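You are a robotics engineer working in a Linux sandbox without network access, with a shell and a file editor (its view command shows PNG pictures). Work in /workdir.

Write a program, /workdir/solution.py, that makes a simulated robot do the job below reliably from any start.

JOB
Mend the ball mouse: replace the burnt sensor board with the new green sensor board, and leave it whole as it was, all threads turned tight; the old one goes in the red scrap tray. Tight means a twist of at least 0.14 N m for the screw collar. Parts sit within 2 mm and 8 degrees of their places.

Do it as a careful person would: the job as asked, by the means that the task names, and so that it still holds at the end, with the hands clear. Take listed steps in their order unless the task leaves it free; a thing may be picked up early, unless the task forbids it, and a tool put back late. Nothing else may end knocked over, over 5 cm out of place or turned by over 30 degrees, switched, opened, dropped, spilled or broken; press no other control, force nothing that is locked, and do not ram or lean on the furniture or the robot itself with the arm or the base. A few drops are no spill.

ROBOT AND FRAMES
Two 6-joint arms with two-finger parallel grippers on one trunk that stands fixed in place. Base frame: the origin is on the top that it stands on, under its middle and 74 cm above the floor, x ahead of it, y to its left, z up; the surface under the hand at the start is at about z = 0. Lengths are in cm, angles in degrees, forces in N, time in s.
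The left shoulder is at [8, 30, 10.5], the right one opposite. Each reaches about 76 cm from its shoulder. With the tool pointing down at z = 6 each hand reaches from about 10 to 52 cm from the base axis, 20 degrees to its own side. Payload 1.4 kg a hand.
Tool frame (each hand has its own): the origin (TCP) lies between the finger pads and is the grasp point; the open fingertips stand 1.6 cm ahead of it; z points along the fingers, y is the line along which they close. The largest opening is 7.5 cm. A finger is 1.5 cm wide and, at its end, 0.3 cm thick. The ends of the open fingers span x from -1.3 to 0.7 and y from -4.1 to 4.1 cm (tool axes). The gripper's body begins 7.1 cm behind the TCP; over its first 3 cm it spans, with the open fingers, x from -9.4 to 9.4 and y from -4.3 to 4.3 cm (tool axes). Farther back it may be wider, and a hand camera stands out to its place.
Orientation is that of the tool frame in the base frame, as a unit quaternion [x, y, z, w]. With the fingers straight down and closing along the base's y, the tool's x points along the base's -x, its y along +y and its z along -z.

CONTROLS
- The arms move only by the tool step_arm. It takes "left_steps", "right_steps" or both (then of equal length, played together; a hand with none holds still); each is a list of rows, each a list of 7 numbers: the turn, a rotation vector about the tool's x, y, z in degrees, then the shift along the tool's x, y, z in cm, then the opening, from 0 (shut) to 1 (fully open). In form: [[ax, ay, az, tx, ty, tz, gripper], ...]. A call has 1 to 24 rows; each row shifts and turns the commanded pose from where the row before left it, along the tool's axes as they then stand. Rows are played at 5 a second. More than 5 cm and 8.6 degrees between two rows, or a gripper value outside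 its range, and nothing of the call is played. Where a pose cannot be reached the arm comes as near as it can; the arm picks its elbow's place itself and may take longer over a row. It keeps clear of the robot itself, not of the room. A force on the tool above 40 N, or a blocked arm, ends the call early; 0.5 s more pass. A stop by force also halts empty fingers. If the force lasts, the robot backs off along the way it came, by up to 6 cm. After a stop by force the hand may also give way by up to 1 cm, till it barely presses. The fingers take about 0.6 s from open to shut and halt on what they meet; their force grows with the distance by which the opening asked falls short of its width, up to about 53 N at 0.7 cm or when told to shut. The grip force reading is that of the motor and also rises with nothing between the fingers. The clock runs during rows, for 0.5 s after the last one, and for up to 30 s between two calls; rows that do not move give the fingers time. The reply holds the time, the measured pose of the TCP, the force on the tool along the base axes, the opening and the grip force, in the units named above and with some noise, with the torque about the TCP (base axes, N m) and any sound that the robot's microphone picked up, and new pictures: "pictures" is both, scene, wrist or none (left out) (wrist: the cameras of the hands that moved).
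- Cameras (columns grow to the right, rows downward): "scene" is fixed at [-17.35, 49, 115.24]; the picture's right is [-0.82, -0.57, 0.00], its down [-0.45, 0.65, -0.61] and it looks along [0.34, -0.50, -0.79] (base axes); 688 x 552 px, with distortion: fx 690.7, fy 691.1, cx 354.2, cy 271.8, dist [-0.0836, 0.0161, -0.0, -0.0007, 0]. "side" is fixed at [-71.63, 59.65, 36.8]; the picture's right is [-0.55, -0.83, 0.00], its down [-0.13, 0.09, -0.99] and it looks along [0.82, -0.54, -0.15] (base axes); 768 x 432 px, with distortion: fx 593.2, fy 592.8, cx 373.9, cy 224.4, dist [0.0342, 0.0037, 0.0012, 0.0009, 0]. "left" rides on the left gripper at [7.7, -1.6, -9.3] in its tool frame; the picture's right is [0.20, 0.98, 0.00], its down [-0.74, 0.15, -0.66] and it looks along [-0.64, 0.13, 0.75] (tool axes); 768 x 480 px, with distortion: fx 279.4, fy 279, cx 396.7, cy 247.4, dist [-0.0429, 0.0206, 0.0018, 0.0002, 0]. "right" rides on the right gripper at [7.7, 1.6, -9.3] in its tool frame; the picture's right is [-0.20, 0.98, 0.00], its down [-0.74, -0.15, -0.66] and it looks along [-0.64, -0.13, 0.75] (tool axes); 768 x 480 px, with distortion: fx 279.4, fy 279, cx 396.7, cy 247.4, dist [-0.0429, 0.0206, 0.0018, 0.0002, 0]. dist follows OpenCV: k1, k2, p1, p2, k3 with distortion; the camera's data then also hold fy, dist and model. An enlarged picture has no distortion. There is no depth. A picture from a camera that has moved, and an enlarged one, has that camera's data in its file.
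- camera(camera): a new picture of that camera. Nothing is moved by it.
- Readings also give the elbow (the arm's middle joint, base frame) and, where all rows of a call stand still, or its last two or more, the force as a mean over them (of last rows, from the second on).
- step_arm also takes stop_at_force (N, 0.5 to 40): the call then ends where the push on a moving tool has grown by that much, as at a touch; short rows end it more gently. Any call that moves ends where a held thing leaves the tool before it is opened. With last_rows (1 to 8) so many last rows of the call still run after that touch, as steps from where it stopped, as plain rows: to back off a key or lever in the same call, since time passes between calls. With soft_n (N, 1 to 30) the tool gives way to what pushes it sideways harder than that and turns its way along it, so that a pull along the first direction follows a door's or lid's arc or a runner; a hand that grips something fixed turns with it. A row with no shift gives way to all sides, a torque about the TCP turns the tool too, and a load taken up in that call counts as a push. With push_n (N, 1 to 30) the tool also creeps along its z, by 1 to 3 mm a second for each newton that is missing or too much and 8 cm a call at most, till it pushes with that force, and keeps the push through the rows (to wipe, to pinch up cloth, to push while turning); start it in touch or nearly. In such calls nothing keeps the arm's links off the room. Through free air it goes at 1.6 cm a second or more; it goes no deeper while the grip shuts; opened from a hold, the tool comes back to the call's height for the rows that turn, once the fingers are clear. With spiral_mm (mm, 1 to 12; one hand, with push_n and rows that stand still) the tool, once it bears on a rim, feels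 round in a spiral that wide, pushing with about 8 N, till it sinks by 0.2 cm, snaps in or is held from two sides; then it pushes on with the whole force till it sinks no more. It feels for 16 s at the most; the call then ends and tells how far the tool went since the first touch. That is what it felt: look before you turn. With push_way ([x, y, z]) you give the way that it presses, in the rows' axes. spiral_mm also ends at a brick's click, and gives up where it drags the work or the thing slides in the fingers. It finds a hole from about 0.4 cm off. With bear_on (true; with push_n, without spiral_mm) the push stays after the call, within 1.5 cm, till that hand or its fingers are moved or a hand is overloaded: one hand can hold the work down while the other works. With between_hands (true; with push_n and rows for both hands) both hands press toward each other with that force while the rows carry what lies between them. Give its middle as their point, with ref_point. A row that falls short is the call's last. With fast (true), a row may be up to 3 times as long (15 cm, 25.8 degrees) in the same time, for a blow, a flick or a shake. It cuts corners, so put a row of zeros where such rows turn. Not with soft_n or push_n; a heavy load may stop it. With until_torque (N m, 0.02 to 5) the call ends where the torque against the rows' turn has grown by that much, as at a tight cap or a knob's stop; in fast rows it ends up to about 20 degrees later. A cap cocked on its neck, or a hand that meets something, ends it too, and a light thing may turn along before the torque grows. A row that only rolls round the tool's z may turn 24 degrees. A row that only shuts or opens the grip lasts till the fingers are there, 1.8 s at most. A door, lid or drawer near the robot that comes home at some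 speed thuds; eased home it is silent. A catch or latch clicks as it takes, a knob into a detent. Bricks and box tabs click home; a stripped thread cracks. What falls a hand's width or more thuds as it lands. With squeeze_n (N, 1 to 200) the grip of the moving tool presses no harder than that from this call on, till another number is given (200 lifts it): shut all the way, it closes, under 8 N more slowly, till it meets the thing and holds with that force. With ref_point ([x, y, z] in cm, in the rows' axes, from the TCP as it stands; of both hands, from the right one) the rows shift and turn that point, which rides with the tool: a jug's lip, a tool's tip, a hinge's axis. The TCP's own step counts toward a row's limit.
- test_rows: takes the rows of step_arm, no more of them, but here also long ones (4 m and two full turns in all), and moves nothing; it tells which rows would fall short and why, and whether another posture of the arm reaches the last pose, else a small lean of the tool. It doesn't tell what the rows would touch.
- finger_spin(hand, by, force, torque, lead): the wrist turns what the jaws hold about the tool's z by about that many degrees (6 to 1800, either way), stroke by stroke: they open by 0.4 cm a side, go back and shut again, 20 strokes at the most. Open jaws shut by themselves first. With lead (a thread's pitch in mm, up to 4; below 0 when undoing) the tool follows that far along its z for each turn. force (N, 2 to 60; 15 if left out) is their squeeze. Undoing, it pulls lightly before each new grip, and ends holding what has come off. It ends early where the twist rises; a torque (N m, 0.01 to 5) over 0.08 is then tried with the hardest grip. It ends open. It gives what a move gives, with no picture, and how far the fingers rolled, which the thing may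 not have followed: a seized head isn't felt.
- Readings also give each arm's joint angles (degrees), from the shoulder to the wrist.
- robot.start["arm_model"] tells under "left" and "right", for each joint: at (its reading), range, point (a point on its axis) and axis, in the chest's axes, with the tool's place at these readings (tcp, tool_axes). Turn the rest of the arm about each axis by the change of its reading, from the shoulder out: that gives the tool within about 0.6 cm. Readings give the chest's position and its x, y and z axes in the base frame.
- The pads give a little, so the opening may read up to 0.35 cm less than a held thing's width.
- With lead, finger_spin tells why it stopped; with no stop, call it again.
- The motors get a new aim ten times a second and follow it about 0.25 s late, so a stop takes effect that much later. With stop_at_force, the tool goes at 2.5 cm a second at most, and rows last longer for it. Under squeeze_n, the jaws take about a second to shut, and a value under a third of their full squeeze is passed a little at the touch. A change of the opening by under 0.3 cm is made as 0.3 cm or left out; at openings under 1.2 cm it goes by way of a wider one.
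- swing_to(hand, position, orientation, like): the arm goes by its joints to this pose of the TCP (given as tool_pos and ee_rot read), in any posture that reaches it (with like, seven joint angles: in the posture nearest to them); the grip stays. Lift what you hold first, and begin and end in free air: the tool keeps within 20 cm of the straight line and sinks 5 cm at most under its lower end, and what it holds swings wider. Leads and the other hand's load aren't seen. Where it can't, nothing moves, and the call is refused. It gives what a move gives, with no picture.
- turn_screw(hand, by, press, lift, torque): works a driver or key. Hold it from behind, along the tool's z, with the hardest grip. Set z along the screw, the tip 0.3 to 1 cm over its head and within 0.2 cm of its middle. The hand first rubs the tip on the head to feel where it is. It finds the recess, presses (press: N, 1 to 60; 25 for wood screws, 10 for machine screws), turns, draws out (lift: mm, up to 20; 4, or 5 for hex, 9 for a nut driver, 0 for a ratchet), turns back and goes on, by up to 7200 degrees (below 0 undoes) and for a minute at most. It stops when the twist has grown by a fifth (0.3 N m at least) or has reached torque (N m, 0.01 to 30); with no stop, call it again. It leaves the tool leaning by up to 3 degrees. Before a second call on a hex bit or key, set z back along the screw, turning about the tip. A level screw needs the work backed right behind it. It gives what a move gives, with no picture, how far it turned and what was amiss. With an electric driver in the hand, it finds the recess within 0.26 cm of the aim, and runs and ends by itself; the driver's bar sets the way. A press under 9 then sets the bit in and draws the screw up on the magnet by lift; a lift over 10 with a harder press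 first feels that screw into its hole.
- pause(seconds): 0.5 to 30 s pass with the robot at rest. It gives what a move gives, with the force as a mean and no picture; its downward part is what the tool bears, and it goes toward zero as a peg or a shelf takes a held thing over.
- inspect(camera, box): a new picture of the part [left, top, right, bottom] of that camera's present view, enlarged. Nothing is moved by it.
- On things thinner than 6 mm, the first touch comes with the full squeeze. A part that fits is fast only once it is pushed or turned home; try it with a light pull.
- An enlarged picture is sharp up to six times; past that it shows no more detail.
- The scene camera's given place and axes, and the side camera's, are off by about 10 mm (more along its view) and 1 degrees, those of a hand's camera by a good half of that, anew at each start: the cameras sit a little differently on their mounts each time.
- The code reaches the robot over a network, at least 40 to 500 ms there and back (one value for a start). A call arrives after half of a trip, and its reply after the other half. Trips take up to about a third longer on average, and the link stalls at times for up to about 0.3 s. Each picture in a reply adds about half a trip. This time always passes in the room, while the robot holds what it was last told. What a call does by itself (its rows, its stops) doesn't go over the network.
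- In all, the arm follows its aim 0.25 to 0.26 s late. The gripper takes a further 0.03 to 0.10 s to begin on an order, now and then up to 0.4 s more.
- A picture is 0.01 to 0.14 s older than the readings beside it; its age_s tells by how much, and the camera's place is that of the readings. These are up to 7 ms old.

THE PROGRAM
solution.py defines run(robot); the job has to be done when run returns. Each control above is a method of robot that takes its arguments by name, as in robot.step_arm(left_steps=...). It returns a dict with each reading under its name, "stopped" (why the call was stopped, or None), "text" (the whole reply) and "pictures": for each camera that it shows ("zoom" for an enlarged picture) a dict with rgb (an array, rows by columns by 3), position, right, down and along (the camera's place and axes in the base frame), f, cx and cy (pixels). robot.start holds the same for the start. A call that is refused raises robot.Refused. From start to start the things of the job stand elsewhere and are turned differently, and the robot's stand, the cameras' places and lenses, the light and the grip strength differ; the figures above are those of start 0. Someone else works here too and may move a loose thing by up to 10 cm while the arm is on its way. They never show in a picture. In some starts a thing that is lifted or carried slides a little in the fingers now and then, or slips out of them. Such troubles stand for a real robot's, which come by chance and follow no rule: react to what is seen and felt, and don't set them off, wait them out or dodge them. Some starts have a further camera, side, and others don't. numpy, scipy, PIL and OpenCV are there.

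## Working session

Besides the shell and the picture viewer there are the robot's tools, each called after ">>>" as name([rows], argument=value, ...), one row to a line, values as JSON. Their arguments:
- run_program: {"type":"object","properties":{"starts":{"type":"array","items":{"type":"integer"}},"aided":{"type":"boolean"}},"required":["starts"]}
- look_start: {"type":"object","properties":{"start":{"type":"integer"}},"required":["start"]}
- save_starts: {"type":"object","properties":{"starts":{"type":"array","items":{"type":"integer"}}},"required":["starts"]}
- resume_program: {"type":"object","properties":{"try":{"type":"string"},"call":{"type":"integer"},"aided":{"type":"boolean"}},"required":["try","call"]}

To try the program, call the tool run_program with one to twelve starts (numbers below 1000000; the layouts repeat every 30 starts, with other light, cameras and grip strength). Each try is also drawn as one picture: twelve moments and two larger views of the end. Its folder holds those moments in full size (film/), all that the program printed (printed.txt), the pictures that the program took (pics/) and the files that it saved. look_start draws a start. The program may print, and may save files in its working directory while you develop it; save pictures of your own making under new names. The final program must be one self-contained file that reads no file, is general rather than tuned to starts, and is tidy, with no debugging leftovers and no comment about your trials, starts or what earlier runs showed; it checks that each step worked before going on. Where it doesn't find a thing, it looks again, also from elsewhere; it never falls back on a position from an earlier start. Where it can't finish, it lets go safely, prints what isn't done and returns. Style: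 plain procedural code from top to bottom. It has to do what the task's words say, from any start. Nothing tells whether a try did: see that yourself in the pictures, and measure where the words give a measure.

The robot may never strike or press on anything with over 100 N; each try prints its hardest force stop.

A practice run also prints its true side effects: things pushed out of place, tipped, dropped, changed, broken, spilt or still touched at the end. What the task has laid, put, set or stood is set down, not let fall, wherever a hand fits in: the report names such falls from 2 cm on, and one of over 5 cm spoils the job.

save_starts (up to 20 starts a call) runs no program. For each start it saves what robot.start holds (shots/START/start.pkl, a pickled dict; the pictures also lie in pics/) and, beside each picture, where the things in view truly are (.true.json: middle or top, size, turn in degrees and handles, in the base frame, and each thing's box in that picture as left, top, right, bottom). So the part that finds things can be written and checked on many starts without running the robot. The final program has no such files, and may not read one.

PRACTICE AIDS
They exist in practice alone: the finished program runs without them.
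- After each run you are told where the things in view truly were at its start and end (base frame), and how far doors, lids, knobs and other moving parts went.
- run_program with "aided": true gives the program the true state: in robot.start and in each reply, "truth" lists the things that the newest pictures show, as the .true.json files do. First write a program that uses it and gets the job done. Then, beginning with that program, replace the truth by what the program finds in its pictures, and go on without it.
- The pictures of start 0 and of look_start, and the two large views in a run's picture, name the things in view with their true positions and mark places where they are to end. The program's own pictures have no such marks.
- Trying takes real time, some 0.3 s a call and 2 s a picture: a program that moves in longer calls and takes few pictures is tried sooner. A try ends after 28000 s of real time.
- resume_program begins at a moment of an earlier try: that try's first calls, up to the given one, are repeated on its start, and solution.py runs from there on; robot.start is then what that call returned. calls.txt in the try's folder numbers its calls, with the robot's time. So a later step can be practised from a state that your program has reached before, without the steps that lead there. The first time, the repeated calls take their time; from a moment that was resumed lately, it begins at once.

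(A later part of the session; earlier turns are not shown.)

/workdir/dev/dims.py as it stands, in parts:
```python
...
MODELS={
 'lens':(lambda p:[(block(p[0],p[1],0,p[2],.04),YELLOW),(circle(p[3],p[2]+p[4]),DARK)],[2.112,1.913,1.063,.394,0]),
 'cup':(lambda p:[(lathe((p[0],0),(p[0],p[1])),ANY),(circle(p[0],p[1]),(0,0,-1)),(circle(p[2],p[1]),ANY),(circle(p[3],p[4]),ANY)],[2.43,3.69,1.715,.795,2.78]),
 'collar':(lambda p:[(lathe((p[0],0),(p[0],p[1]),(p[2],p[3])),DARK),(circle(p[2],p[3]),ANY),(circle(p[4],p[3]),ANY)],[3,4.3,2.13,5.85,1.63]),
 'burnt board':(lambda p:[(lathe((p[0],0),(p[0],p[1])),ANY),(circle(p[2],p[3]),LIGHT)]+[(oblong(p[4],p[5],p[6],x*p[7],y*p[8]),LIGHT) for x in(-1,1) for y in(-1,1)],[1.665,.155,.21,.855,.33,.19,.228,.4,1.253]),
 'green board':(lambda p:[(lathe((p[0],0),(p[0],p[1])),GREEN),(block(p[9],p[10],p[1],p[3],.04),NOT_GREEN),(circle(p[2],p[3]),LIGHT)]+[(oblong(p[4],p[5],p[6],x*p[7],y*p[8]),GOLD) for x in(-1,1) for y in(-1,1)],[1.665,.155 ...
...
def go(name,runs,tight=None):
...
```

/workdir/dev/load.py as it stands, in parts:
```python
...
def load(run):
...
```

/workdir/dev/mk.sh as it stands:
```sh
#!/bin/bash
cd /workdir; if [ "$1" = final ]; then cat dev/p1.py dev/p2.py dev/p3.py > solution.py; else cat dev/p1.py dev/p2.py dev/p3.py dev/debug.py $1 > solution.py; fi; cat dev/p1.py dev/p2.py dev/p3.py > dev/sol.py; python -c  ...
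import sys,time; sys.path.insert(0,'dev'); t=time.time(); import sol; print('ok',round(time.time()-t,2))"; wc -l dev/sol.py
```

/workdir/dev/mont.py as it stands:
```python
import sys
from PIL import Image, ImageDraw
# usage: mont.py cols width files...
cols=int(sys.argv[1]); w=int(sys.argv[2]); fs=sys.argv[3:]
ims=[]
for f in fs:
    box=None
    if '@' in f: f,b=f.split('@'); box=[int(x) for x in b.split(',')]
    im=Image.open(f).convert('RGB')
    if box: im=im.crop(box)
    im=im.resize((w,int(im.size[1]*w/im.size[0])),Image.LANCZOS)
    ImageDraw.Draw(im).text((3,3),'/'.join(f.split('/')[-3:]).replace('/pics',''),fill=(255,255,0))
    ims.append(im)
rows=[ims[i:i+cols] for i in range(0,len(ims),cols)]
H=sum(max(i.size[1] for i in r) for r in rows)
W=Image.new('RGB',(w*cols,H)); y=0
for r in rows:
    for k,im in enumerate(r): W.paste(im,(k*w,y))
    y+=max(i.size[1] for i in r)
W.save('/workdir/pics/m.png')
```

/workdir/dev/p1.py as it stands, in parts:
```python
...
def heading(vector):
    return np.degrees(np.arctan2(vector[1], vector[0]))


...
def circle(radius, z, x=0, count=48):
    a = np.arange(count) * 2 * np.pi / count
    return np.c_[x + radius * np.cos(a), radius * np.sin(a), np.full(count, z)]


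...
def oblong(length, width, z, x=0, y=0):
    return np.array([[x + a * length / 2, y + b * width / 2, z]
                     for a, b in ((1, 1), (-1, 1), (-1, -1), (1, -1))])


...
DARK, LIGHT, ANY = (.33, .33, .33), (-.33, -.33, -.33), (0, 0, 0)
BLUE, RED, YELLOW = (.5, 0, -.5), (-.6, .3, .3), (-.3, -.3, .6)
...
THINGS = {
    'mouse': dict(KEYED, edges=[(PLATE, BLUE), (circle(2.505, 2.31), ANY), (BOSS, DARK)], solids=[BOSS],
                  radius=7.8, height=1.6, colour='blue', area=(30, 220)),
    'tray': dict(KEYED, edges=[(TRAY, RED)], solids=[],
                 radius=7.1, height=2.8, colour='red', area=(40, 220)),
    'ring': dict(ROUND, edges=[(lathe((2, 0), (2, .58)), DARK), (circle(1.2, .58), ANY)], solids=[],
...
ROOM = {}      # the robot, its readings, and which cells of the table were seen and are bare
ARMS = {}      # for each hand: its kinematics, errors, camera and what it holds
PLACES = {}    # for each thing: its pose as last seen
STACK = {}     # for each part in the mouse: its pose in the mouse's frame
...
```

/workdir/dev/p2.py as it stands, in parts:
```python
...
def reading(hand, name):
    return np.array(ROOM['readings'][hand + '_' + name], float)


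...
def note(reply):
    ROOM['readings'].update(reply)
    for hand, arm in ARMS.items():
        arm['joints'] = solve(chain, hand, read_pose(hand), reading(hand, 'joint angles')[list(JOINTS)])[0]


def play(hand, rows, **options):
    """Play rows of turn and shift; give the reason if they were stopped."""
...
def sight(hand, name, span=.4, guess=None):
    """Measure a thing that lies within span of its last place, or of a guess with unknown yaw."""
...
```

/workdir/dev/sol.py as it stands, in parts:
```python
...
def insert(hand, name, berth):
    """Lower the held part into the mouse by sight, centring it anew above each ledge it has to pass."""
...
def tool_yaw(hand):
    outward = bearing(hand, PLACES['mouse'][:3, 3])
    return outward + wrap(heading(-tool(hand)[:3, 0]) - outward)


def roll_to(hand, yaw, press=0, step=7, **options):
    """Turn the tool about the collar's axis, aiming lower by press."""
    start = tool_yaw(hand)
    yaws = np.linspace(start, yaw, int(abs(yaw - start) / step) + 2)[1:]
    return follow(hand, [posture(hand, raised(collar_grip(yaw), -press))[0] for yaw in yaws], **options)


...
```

```bash
cd /workdir && ls runs/015_start23/state*; cat > dev/x1.py <<'E'

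def restore(robot, path):
    a, p, s, r = _pk.load(open(path, 'rb'))
    ARMS.update(a); PLACES.update(p); STACK.update(s); ROOM.update(r); ROOM.update(robot=robot, readings={})
    note(robot.start)

def _run(robot):
    restore(robot, '/workdir/runs/015_start23/state0556_collar_mouse.pkl')
    h = 'left'; ARMS[h]['gap'] = 0.0
    y0 = tool_yaw(h)
    roll_to(h, y0 - 118, press=.5)
    cmd = 0
    def log(tag):
        t = ROOM['readings']['text']
        extra = [l for l in t.split('\n') if not l.startswith(('left', 'right', 'chest', 'time'))]
        print(tag, cmd, 'yaw %.1f' % (tool_yaw(h) - y0), 'tq', reading(h, 'ft_torque'), 'F', reading(h, 'force'), 'gap', reading(h, 'finger_gap'), extra)
    for i in range(40):
        play(h, [[0, 0, 2, 0, 0, 0]] + [np.zeros(6)] * 3); cmd += 2
        log('')
        if i % 8 == 7:
            sight(h, 'mouse', 1); print('   mouse yaw %.1f' % heading(PLACES['mouse'][:, 0]), PLACES['mouse'][:3, 3])
E
dev/mk.sh dev/x1.py
```

```text
runs/015_start23/state0149_collar_table.pkl
runs/015_start23/state0188_ball_ring.pkl
runs/015_start23/state0230_cup_table.pkl
runs/015_start23/state0277_lens_table.pkl
runs/015_start23/state0317_burntboard_tray.pkl
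runs/015_start23/state0368_greenboard_mouse.pkl
runs/015_start23/state0413_lens_mouse.pkl
runs/015_start23/state0463_cup_mouse.pkl
runs/015_start23/state0499_ball_mouse.pkl
runs/015_start23/state0556_collar_mouse.pkl
ok 0.37
1197 dev/sol.py
```

>>> resume_program(try="015_start23", call=605)

```text
start 23: the program ran to its end; ended at 654 s after 46 calls; force stops 0; side effects: tb collar is still touched; picture: runs/016_start23/film.png
truly, at the start (base frame, cm): green sensor board middle [38.8, 16.3, 1.6], turned -51.0 degrees; red ball middle [25.8, 1.0, 6.7], turned -90.0 degrees; screw collar middle [25.8, 1.0, 4.6], turned -90.0 degrees; red scrap tray top [27.1, -26.9, 0.4], turned -91.0 degrees; scrap tray middle [27.1, -26.9, 1.4], turned -91.0 degrees; sensor rest middle [38.8, 16.3, 0.6], turned -51.0 degrees; ball ring middle [23.8, 20.0, 0.3], turned -90.0 degrees; leaflet middle [55.9, -9.7, 13.3], turned -86.0 degrees; thumb nut middle [35.8, 58.5, 0.6], turned -90.0 degrees; mouse base middle [25.8, 1.0, 1.9], turned -90.0 degrees
truly, at the end (base frame, cm): green sensor board middle [24.8, 0.7, 3.7], turned -119.0 degrees; red ball middle [24.8, 0.7, 6.7], turned -148.0 degrees; screw collar middle [24.8, 0.7, 4.6], turned 104.0 degrees; burnt sensor board middle [27.3, -26.7, 0.8], turned 179.0 degrees; red scrap tray top [27.1, -26.9, 0.4], turned -91.0 degrees; mouse base middle [24.8, 0.7, 1.9], turned -119.0 degrees; scrap tray middle [27.1, -26.9, 1.4], turned -91.0 degrees; sensor rest middle [38.8, 16.3, 0.6], turned -51.0 degrees; leaflet middle [55.9, -9.7, 13.3], turned -86.0 degrees; black ball seat middle [21.3, -69.0, 1.1], turned -94.0 degrees; screw vial middle [11.8, -69.0, 2.0], turned -84.0 degrees
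tq [0.07 0.12 0.1 ] F [ 0.8 -1.   1.5] gap 5.8 []
 14 yaw -130.7 tq [0.13 0.16 0.12] F [ 1.  -1.2  1.1] gap 5.8 []
 16 yaw -132.7 tq [0.02 0.31 0.13] F [ 1.2 -2.1  3. ] gap 5.8 []
   mouse yaw 90.6 [25.02  1.02  0.01]
 18 yaw -134.8 tq [0.09 0.24 0.19] F [-2.1  2.   0.4] gap 5.8 []
 20 yaw -136.6 tq [0.16 0.41 0.18] F [ 2.5 -1.2  2.8] gap 5.8 []
 22 yaw -138.4 tq [0.2  0.45 0.2 ] F [ 2.1 -2.1  2.5] gap 5.8 []
 24 yaw -140.4 tq [0.1  0.28 0.23] F [ 0.2 -1.1  1.9] gap 5.8 []
 26 yaw -142.5 tq [0.14 0.4  0.24] F [ 0.7 -1.6  3. ] gap 5.8 []
 28 yaw -144.3 tq [-0.15 -0.03  0.18] F [ 1.4 -3.1  2.2] gap 5.8 []
 30 yaw -146.2 tq [0.04 0.05 0.22] F [ 0.8 -0.6  2.4] gap 5.8 []
 32 yaw -147.8 tq [-0.01  0.04  0.22] F [ 0.1 -1.8  2.7] gap 5.8 []
   mouse yaw 90.5 [25.07  1.03 -0.  ]
 34 yaw -150.0 tq [-0.02  0.2   0.22] F [0.7 0.1 1.3] gap 5.8 []
 36 yaw -151.9 tq [0.13 0.18 0.36] F [ 1.6 -2.   1.9] gap 5.8 []
 38 yaw -152.6 tq [0.14 0.28 0.54] F [ 0.3 -1.6  2.5] gap 5.8 []
 40 yaw -154.1 tq [-0.04  0.08  0.54] F [ 0.2 -0.2  1.2] gap 5.8 []
 42 yaw -156.2 tq [0.04 0.2  0.53] F [ 0.7 -1.8  2.2] gap 5.8 []
 44 yaw -159.7 tq [0.01 0.2  0.35] F [-0.6  0.   3.1] gap 5.77 []
 46 yaw -161.5 tq [0.02 0.13 0.36] F [-0.1 -2.3  3.6] gap 5.75 []
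 48 yaw -162.4 tq [0.18 0.42 0.55] F [ 0.5 -1.2  1.9] gap 5.75 []
   mouse yaw 90.2 [25.03  1.02  0.01]
 50 yaw -163.4 tq [0.06 0.35 0.68] F [-0.3 -2.   3.6] gap 5.75 []
 52 yaw -165.2 tq [0.1  0.29 0.68] F [ 0.8 -3.   3.2] gap 5.75 []
 54 yaw -167.9 tq [0.46 0.39 0.7 ] F [ 1.2 -7.1  3.8] gap 5.75 []
 56 yaw -169.5 tq [-0.19 -0.01  0.6 ] F [-1.9  0.3  1.5] gap 5.75 []
 58 yaw -171.6 tq [0.36 0.42 0.64] F [-0.3 -3.2  4. ] gap 5.75 []
 60 yaw -174.1 tq [0.47 0.43 0.61] F [-0.7 -3.6  3.5] gap 5.75 []
 62 yaw -176.2 tq [0.43 0.49 0.69] F [-0.5 -3.6  3.5] gap 5.75 []
 64 yaw -178.3 tq [0.38 0.38 0.64] F [-1.1 -3.6  3.6] gap 5.75 []
   mouse yaw 76.5 [24.83  0.98  0.01]
 66 yaw -180.5 tq [0.52 0.34 0.57] F [-1.1 -4.3  3.7] gap 5.75 []
 68 yaw -182.9 tq [0.48 0.33 0.58] F [-0.9 -4.1  3.6] gap 5.75 []
 70 yaw -184.3 tq [0.56 0.36 0.65] F [-1.2 -3.8  4.7] gap 5.75 []
 72 yaw -186.4 tq [0.45 0.27 0.67] F [-2.4 -3.1  4.7] gap 5.75 []
 74 yaw -187.9 tq [0.38 0.18 0.72] F [-2.8 -4.4  4.8] gap 5.75 []
 76 yaw -190.1 tq [0.15 0.16 0.71] F [-3.5 -3.2  4.6] gap 5.75 []
 78 yaw -192.1 tq [0.36 0.26 0.69] F [-2.1 -3.   3.7] gap 5.75 []
 80 yaw -194.0 tq [0.35 0.21 0.68] F [-2.5 -2.4  4.1] gap 5.75 []
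   mouse yaw 61.2 [24.34  0.97 -0.  ]
real time 84 cpu 1
```

```bash
cd /workdir && head -12 runs/016_start23/printed.txt; grep -c . runs/016_start23/dbg.txt; grep -i "TEXT\|STOP" runs/016_start23/dbg.txt runs/015_start23/dbg.txt | cut -c1-200 | head -20
```

```text
 2 yaw -119.1 tq [0.1  0.22 0.05] F [ 0.6 -0.7  2.1] gap 5.8 []
 4 yaw -121.1 tq [0.01 0.11 0.09] F [ 0.8 -0.6  2.8] gap 5.8 []
 6 yaw -123.0 tq [0.   0.   0.05] F [0.9 0.2 1.3] gap 5.8 []
 8 yaw -125.1 tq [ 0.03 -0.02  0.09] F [ 0.1 -1.3  2. ] gap 5.8 []
 10 yaw -126.9 tq [ 0.   -0.02  0.09] F [ 0.2 -1.2  1.9] gap 5.8 []
 12 yaw -128.8 tq [0.07 0.12 0.1 ] F [ 0.8 -1.   1.5] gap 5.8 []
 14 yaw -130.7 tq [0.13 0.16 0.12] F [ 1.  -1.2  1.1] gap 5.8 []
 16 yaw -132.7 tq [0.02 0.31 0.13] F [ 1.2 -2.1  3. ] gap 5.8 []
   mouse yaw 90.6 [25.02  1.02  0.01]
 18 yaw -134.8 tq [0.09 0.24 0.19] F [-2.1  2.   0.4] gap 5.8 []
 20 yaw -136.6 tq [0.16 0.41 0.18] F [ 2.5 -1.2  2.8] gap 5.8 []
 22 yaw -138.4 tq [0.2  0.45 0.2 ] F [ 2.1 -2.1  2.5] gap 5.8 []
6
runs/015_start23/dbg.txt:[606 591s] STOPPED stopped in row 21 (left hand): the torque grew by the amount asked; the commanded pose is now the measured one
runs/015_start23/dbg.txt:[606 591s] TEXT ['stopped in row 21 (left hand): the torque grew by the amount asked; the commanded pose is now the measured one']
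runs/015_start23/dbg.txt:[616 609s] STOPPED stopped in row 3 (left hand): the torque grew by the amount asked; the commanded pose is now the measured one
runs/015_start23/dbg.txt:[616 609s] TEXT ['stopped in row 3 (left hand): the torque grew by the amount asked; the commanded pose is now the measured one']
runs/015_start23/dbg.txt:[626 617s] STOPPED stopped in row 2 (left hand): the torque grew by the amount asked; the commanded pose is now the measured one
runs/015_start23/dbg.txt:[626 617s] TEXT ['stopped in row 2 (left hand): the torque grew by the amount asked; the commanded pose is now the measured one']
runs/015_start23/dbg.txt:[635 623s] STOPPED stopped in row 2 (left hand): the torque grew by the amount asked; the commanded pose is now the measured one
runs/015_start23/dbg.txt:[635 623s] TEXT ['stopped in row 2 (left hand): the torque grew by the amount asked; the commanded pose is now the measured one']
```

```bash
cd /workdir && R=runs/015_start23; awk '/DONE burnt/{exit} 1' $R/dbg.txt | grep -v "TEXT" | awk 'NR<26 || !/sight .* mouse [0-9]/' | cut -c1-150 | head -150; python dev/mont.py 2 630 $R/map*.png
```

```text
[1 0s] calibrate left q 1.00 [ 6.91 -1.33 -8.96] [ 7.78 -1.56 -9.32]
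[3 2s] calibrate right q 0.87 [ 7.44  2.4  -9.13] [ 7.72  1.63 -9.47]
[5 7s] travel right [ 19.73 -22.    16.1 ] goal [ 20. -22.  16.]
[6 7s] calibrate right q 0.90 [ 7.43  2.39 -9.16] [ 7.72  1.63 -9.47]
[8 7s] sight right mouse 2.5 True q 0.80 [26.16 -0.07  0.03] yaw 91.3 lean 0.0
[9 7s] sight right ring 2.5 False q 0.24 
[10 7s] sight right ring 2.5 False q 0.48 
[11 7s] sight right green board 2.5 True q 0.79 [39.17 16.11  0.52] yaw 130.4 lean 1.6
[12 7s] sight right tray 2.5 True q 0.85 [ 28.1  -27.26   0.52] yaw 91.1 lean 1.8
[13 12s] travel right [19.88 -5.08 15.9 ] goal [20. -5. 16.]
[14 12s] calibrate right q 0.55 [ 7.43  2.39 -9.16] [ 7.72  1.63 -9.47]
[16 12s] sight right mouse 3 True q 0.86 [26.14  1.8   0.01] yaw 93.6 lean 0.5
[17 12s] sight right ring 2.5 True q 0.99 [22.88 20.71 -0.09] yaw 0.0 lean 0.5
[19 19s] travel left [20.11 22.05 16.13] goal [20. 22. 16.]
[20 19s] calibrate left q 0.96 [ 6.91 -1.33 -8.96] [ 7.78 -1.56 -9.32]
[22 19s] sight left mouse 3 True q 0.84 [24.25  2.05  0.05] yaw 87.1 lean 0.1
[23 22s] travel left [19.87  5.12 15.7 ] goal [20.  5. 16.]
[24 22s] calibrate left q 0.80 [ 6.91 -1.33 -8.96] [ 7.78 -1.56 -9.32]
[26 22s] sight left mouse 3 True q 0.88 [25.83  0.01  0.01] yaw 89.8 lean 0.6
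[26 22s] errors [-0.74  1.49 -0.77  1.09  0.47  1.26  0.24 -0.18 -0.75  1.16 -0.14  0.   -0.01 -0.13 25.83  0.01 89.82] [ 0.86  0.19 -1.06 -1.8  -0.82
[28 28s] travel left [25.69  0.1  12.46] goal [25.7  -0.07 12.31]
[29 28s] sight left mouse 2.5 True q 1.00 [25.43  0.94  0.  ] yaw 90.4 lean 0.3
[32 30s] sight left mouse 0.6 True q 1.00 [25.2   0.87  0.02] yaw 89.9 lean 0.1
[34 32s] sight left mouse 0.6 True q 1.00 [25.2  0.9 -0. ] yaw 90.1 lean 0.1
[36 33s] sight left mouse 0.4 True q 1.00 [25.19  0.92  0.01] yaw 90.1 lean 0.1
[37 33s] sight left collar 0.4 True q 0.86 [ 0.03 -0.    1.65] yaw 0.0 lean 0.4 in mouse
[38 35s] shut 5.77 29.2 F [-0.2 -0.8  0.4]
[47 51s] sight left collar 0.4 True q 0.87 [-0.03  0.04  1.75] yaw 0.0 lean 0.1 in mouse
[48 53s] shut 5.8 26.5 F [ 0.4  0.3 -0.4]
[58 70s] sight left collar 0.4 True q 0.79 [0.03 0.01 1.87] yaw 0.0 lean 0.3 in mouse
[59 72s] shut 5.72 29.4 F [ 2.5 -5.2  0.5]
[73 92s] sight left collar 0.4 True q 0.83 [ 0.01 -0.03  1.98] yaw -0.0 lean 0.2 in mouse
[74 93s] shut 5.8 28.1 F [0.3 0.6 1.1]
[84 110s] sight left collar 0.4 True q 0.75 [-0.03 -0.05  2.08] yaw -0.0 lean 0.3 in mouse
[85 112s] shut 5.77 28.1 F [ 1.7 -0.8 -0.2]
[94 128s] sight left collar 0.4 True q 0.82 [ 0.01 -0.    2.05] yaw -0.0 lean 0.4 in mouse
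[95 130s] GRASP collar table left tilt 0 yaw -149
[98 133s] travel left [25.12  0.75 13.34] goal [25.08  0.82 13.05]
[100 133s] sight left collar 0.4 True q 0.95 [-0.03  0.    2.09] yaw -0.0 lean 0.2 in mouse
[103 135s] sight left collar 0.4 True q 0.89 [-0.03  0.05  2.06] yaw -0.0 lean 0.3 in mouse
[107 137s] sight left collar 0.4 True q 0.84 [-0.01 -0.    2.06] yaw -0.0 lean 0.2 in mouse
[108 139s] shut 5.75 29.0 F [-1.3  2.1  0.5]
[109 139s] held collar True q 0.82 [ 0.04 -0.    2.87] up [0.16 0.05] gap 5.75
[113 141s]   offset [0.06 0.02 0.69] F [ 0.9 -1.3  0. ]
[128 149s] held collar True q 0.87 [0.02 0.02 2.88] up [ 0.27 -0.15] gap 5.75
[131 158s] travel left [32.06 27.06 12.74] goal [32.01 27.04  5.68]
[133 158s] held collar True q 0.85 [0.03 0.02 2.88] up [ 0.21 -0.15] gap 5.75
[146 170s] touched [32.07 26.91 -0.19] yaw -30.2 lean 0.1 F [ 0.9  0.2 -1.9]
[147 171s] let go collar [32.07 26.91 -0.19] yaw -30.2 lean 0.1
[149 172s] sight left collar 0.8 True q 0.89 [32.02 27.43 -0.26] yaw -30.2 lean 2.2
[149 172s] DONE collar table
[149 172s] GRASP ball ring left tilt 0 yaw 61
[152 178s] travel left [26.22  1.6  13.06] goal [25.95  1.7  13.01]
[162 187s] shut 3.25 21.4 F [-0.1 -0.4  0.8]
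[163 187s] held ball True q 0.79 [-0.12  0.07  3.14] up [-0.  0.] gap 3.25
[167 189s]   offset [ 0.14 -0.13  0.8 ] F [-3.2  4.5 -2.4]
[170 190s] held ball True q 0.88 [0.07 0.03 2.91] up [-0. -0.] gap 3.25
[173 198s] travel left [22.8  20.63 10.9 ] goal [22.82 20.71  5.82]
[174 198s] sight left ring 2.5 True q 0.99 [22.86 20.29  0.12] yaw 0.0 lean 0.2
[176 199s] sight left ring 0.6 True q 0.98 [22.82 20.24  0.08] yaw 0.0 lean 0.7
[177 199s] held ball True q 0.70 [ 0.32 -0.03  2.66] up [ 0.03 -0.  ] gap 3.25
[184 206s] touched [22.92 20.34  0.38] yaw -89.8 lean 1.1 F [-0.3  0.6  1.9]
[185 207s] let go ball [22.92 20.34  0.38] yaw -89.8 lean 1.1
[187 208s] sight left ring 0.6 True q 0.95 [22.73 20.3   0.13] yaw 0.0 lean 0.2
[188 208s] sight left ball 0.8 True q 0.91 [22.81 20.43  0.33] yaw -89.8 lean 1.1
[188 208s] DONE ball ring
[188 208s] GRASP cup table left tilt 0 yaw -150
[191 214s] travel left [24.8   0.91 10.82] goal [24.78  0.92 10.6 ]
[193 214s] sight left cup 0.4 True q 0.95 [0.03 0.02 2.31] yaw 0.0 lean 0.1 in mouse
[196 215s] sight left cup 0.4 True q 0.94 [ 0.06 -0.06  2.3 ] yaw 0.0 lean 0.0 in mouse
[200 218s] sight left cup 0.4 True q 0.78 [0.04 0.01 2.31] yaw 0.0 lean 0.1 in mouse
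[201 220s] shut 4.73 19.2 F [ 0.9 -2.3  1.1]
[202 220s] held cup True q 0.77 [0.16 0.01 3.15] up [-0.44 -0.03] gap 4.73
[206 222s]   offset [0.11 0.07 0.82] F [ 0.2 -0.2 -1.7]
[211 224s] held cup True q 0.81 [0.15 0.02 3.16] up [-0.44 -0.18] gap 4.73
[214 234s] travel left [25.1  37.02 10.23] goal [24.95 37.12  5.96]
[216 234s] held cup True q 0.91 [0.15 0.03 3.16] up [-0.38 -0.2 ] gap 4.73
[227 244s] touched [25.09 36.93 -0.19] yaw -0.1 lean 0.4 F [-1.  -0.7  2.6]
[228 245s] let go cup [25.09 36.93 -0.19] yaw -0.1 lean 0.4
[230 247s] sight left cup 0.8 True q 0.96 [25.02 37.04 -0.19] yaw -0.1 lean 1.3
[230 247s] DONE cup table
[230 247s] GRASP lens table left tilt 0 yaw -90
[234 258s] travel left [24.92  1.14  9.23] goal [24.94  0.95  9.12]
[236 258s] sight left lens 0.4 True q 0.97 [ 0.02 -0.06  3.48] yaw -0.1 lean 0.4 in mouse
[239 260s] sight left lens 0.4 True q 0.98 [ 0.03 -0.02  3.51] yaw -0.1 lean 0.4 in mouse
[246 264s] sight left lens 0.4 True q 0.92 [ 0.02 -0.02  3.45] yaw -0.1 lean 0.7 in mouse
[251 267s] sight left lens 0.4 True q 0.92 [ 0.02 -0.02  3.45] yaw -0.1 lean 0.5 in mouse
[252 269s] shut 1.87 19.2 F [0.1 0.4 0.7]
[253 269s] held lens True q 0.97 [0.13 0.01 1.98] up [-0.04  0.47] gap 1.87
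[257 271s]   offset [-0.13  0.06  0.64] F [ 0.2 -1.1  0. ]
[260 273s] held lens True q 0.97 [0.14 0.01 1.96] up [-0.07  0.36] gap 1.87
[262 276s] travel left [15.8  13.03  7.86] goal [15.87 12.95  4.76]
[264 276s] held lens True q 0.99 [0.08 0.03 2.03] up [ 0.89 -0.18] gap 1.87
[274 286s] touched [16.06 12.96  0.05] yaw 29.9 lean 0.1 F [-0.3  0.6  3.9]
[275 287s] let go lens [16.06 12.96  0.05] yaw 29.9 lean 0.1
[277 288s] sight left lens 0.8 True q 0.97 [16.04 13.08  0.13] yaw 30.0 lean 0.2
[277 288s] DONE lens table
[277 288s] GRASP burnt board tray right tilt 0 yaw 91
[281 299s] travel right [24.8   1.    9.23] goal [24.92  1.2   8.76]
[283 299s] sight right burnt board 0.4 True q 0.99 [-0.04  0.05  3.3 ] yaw 0.1 lean 0.2 in mouse
[287 302s] sight right burnt board 0.4 True q 0.97 [-0.04  0.05  3.29] yaw 0.2 lean 0.2 in mouse
[290 303s] sight right burnt board 0.4 True q 1.00 [-0.05  0.05  3.3 ] yaw -0.0 lean 0.2 in mouse
[291 305s] shut 1.14 17.4 F [0.1 0.3 0.3]
[292 305s] held burnt board True q 0.96 [-0.03 -0.01  1.96] up [0.23 0.56] gap 1.14
[296 307s]   offset [ 0.06 -0.    0.59] F [-1.9 -1.9 -0.4]
[299 308s] held burnt board True q 0.99 [-0.03 -0.02  1.97] up [0.28 0.67] gap 1.14
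[301 313s] travel right [ 28.09 -27.03   7.99] goal [ 27.97 -27.06   8.  ]
[302 313s] sight right tray 2.5 True q 0.70 [ 28.17 -26.37   0.08] yaw 91.9 lean 4.6
[304 314s] sight right tray 0.6 True q 0.66 [ 28.17 -26.32   0.04] yaw 92.2 lean 3.8
[305 314s] held burnt board True q 1.00 [-0.04 -0.02  1.98] up [0.22 0.75] gap 1.14
[313 322s] touched [ 28.14 -26.31   0.42] yaw 2.1 lean 3.8 F [-0.4  0.4  2.6]
[314 323s] let go burnt board [ 28.14 -26.31   0.42] yaw 2.1 lean 3.8
[316 324s] sight right tray 0.6 True q 0.66 [ 28.07 -26.3    0.  ] yaw 92.2 lean 4.5
[317 324s] sight right burnt board 0.8 True q 0.99 [ 28.16 -26.16   0.37] yaw 2.1 lean 0.5
```

View /workdir/pics/m.png

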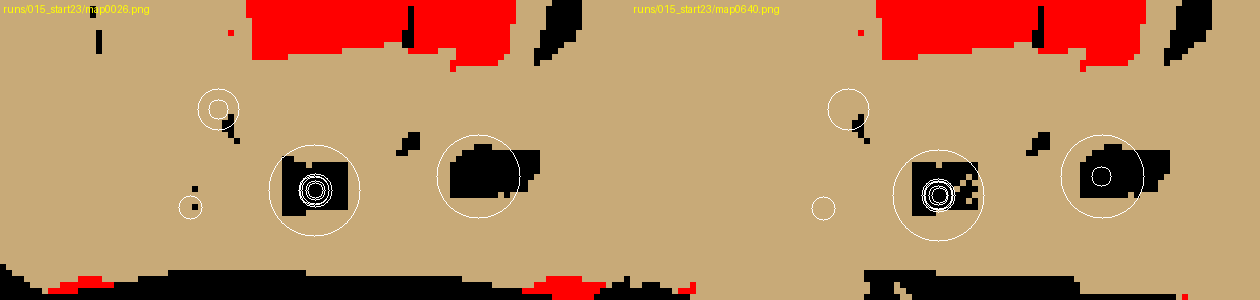

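```bash
cd /workdir && R=runs/015_start23; python - <<'E'
import sys; sys.path.insert(0,'/workdir/dev')
from load import *
F=load('015')
print([(f['n'],f['name'],f['file'][-12:-9]) for f in F if f['name'] in('tray',) or f['n'] in (325,334,368,413)])
E
python dev/mont.py 2 760 $R/f0302_tray*.jpg $R/f0316_tray*.jpg $R/f0325_green*.jpg $R/f0368_green*.jpg $R/f0413_lens*.jpg $R/f0463_cup*.jpg
```

```text
[(12, 'tray', '013'), (12, 'tray', '013'), (302, 'tray', '335'), (304, 'tray', '337'), (316, 'tray', '350'), (325, 'green board', '359'), (334, 'green board', '369'), (368, 'green board', '404'), (413, 'lens', '450')]
```

View /workdir/pics/m.png

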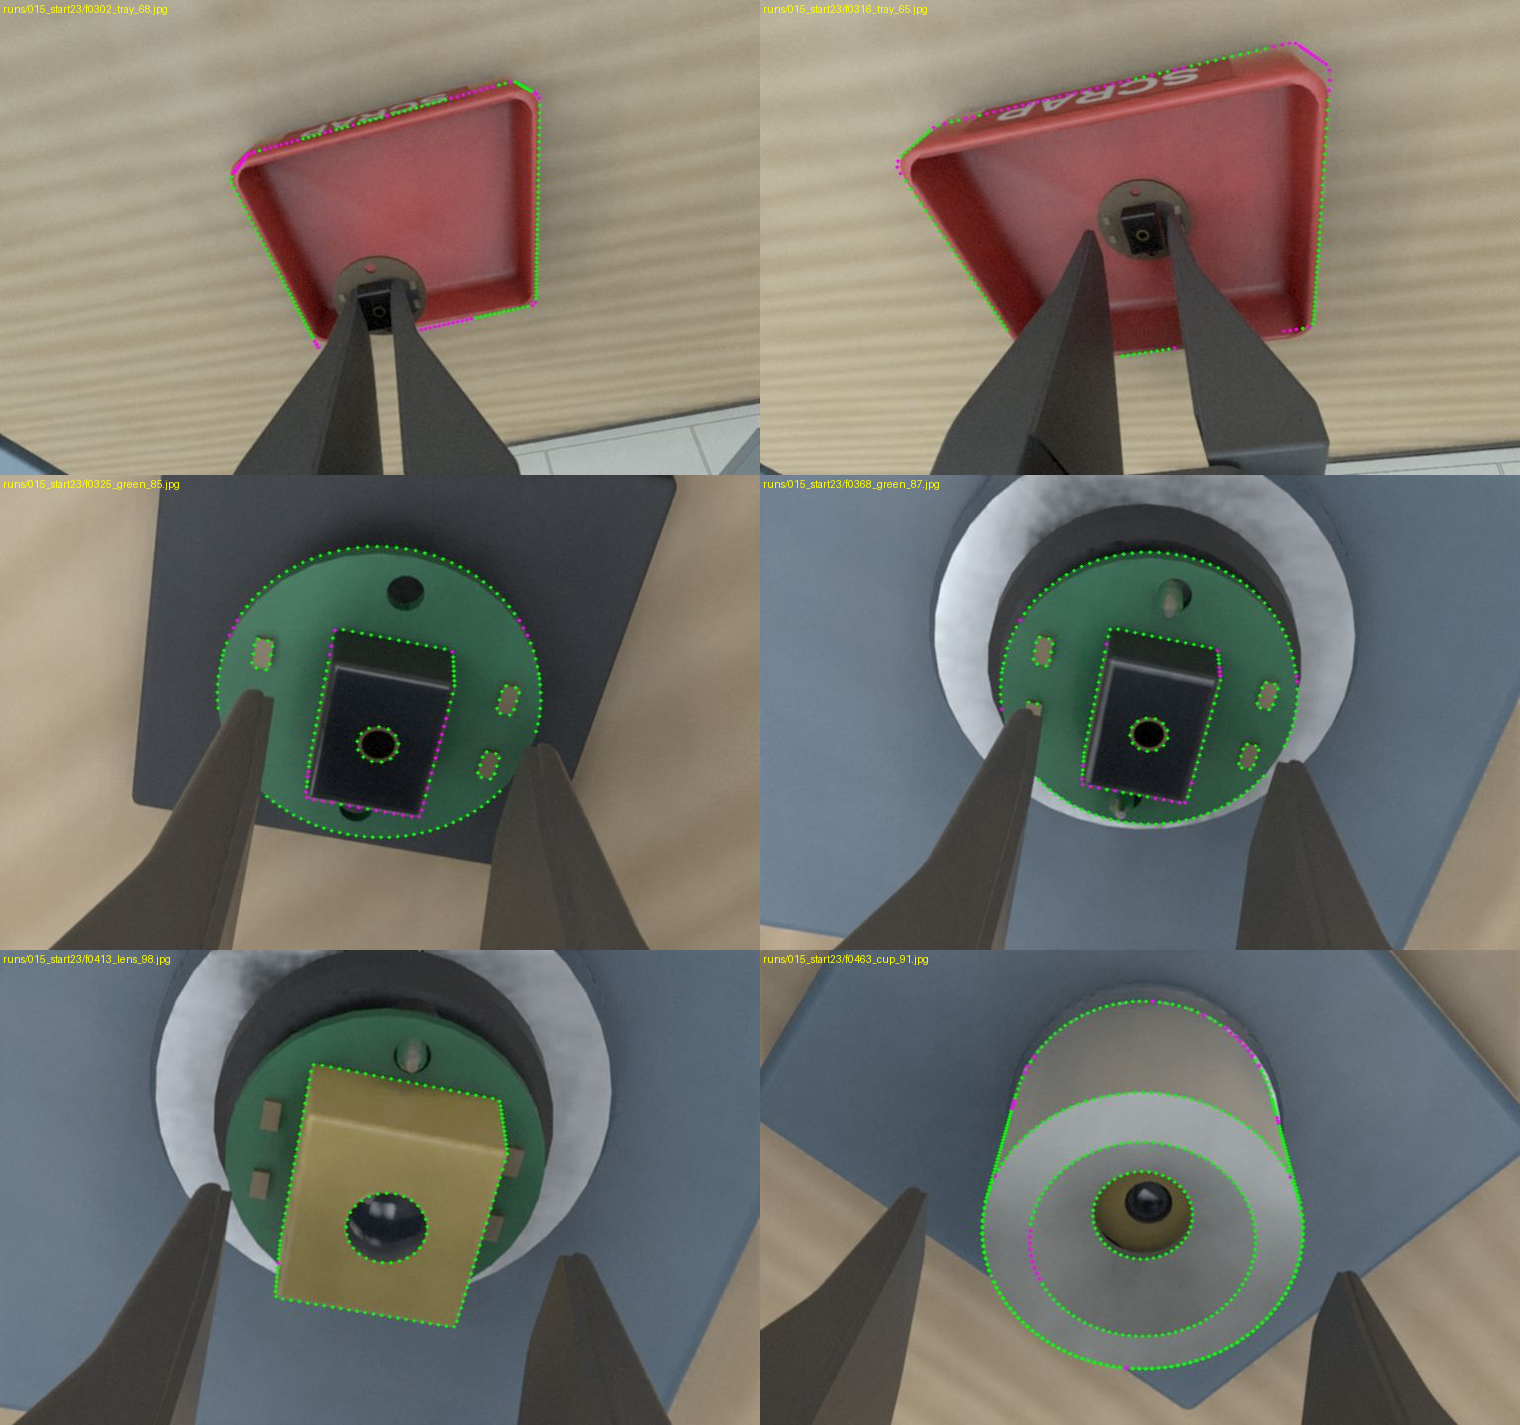

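```bash
cd /workdir && cat > dev/dims2.py <<'E'
import sys; sys.path.insert(0,'/workdir/dev')
from dims import *
import dims
def rr(l,w,z,r): return (oblong(l-2*r,w-2*r,z)[:,None]+circle(r,0,count=24)).reshape(-1,3)
MODELS['tray']=(lambda p:[(np.vstack([rr(11,p[0],p[1],p[2]),rr(p[3],p[4],p[5],p[6])]),RED),(rr(p[7],p[8],p[1],p[9]),ANY)],[9,2.75,.8,10.9,8.9,.05,.8,10.4,8.4,.5])
src=open('/workdir/dev/dims.py').read()
THINGS['tray']['seat']=-99
go('tray',['015'])
F=load('015'); 
import pickle
E
python dev/dims2.py; python dev/mont.py 1 1400 runs/015_start23/pics/350_zoom.png@100,0,650,380
```

```text
tray [8.97, 2.585, 0.744, 10.883, 8.988, 0.199, 0.853, 10.52, 8.505, 0.548] med 0.4310313894808644
tray [8.956, 2.543, 0.773, 10.878, 9.016, 0.318, 0.868, 10.552, 8.502, 0.644] med 0.25410614748111016
tray [8.95, 2.512, 0.788, 10.898, 9.019, 0.429, 0.877, 10.559, 8.496, 0.66] med 0.2678762421658192
[]
```

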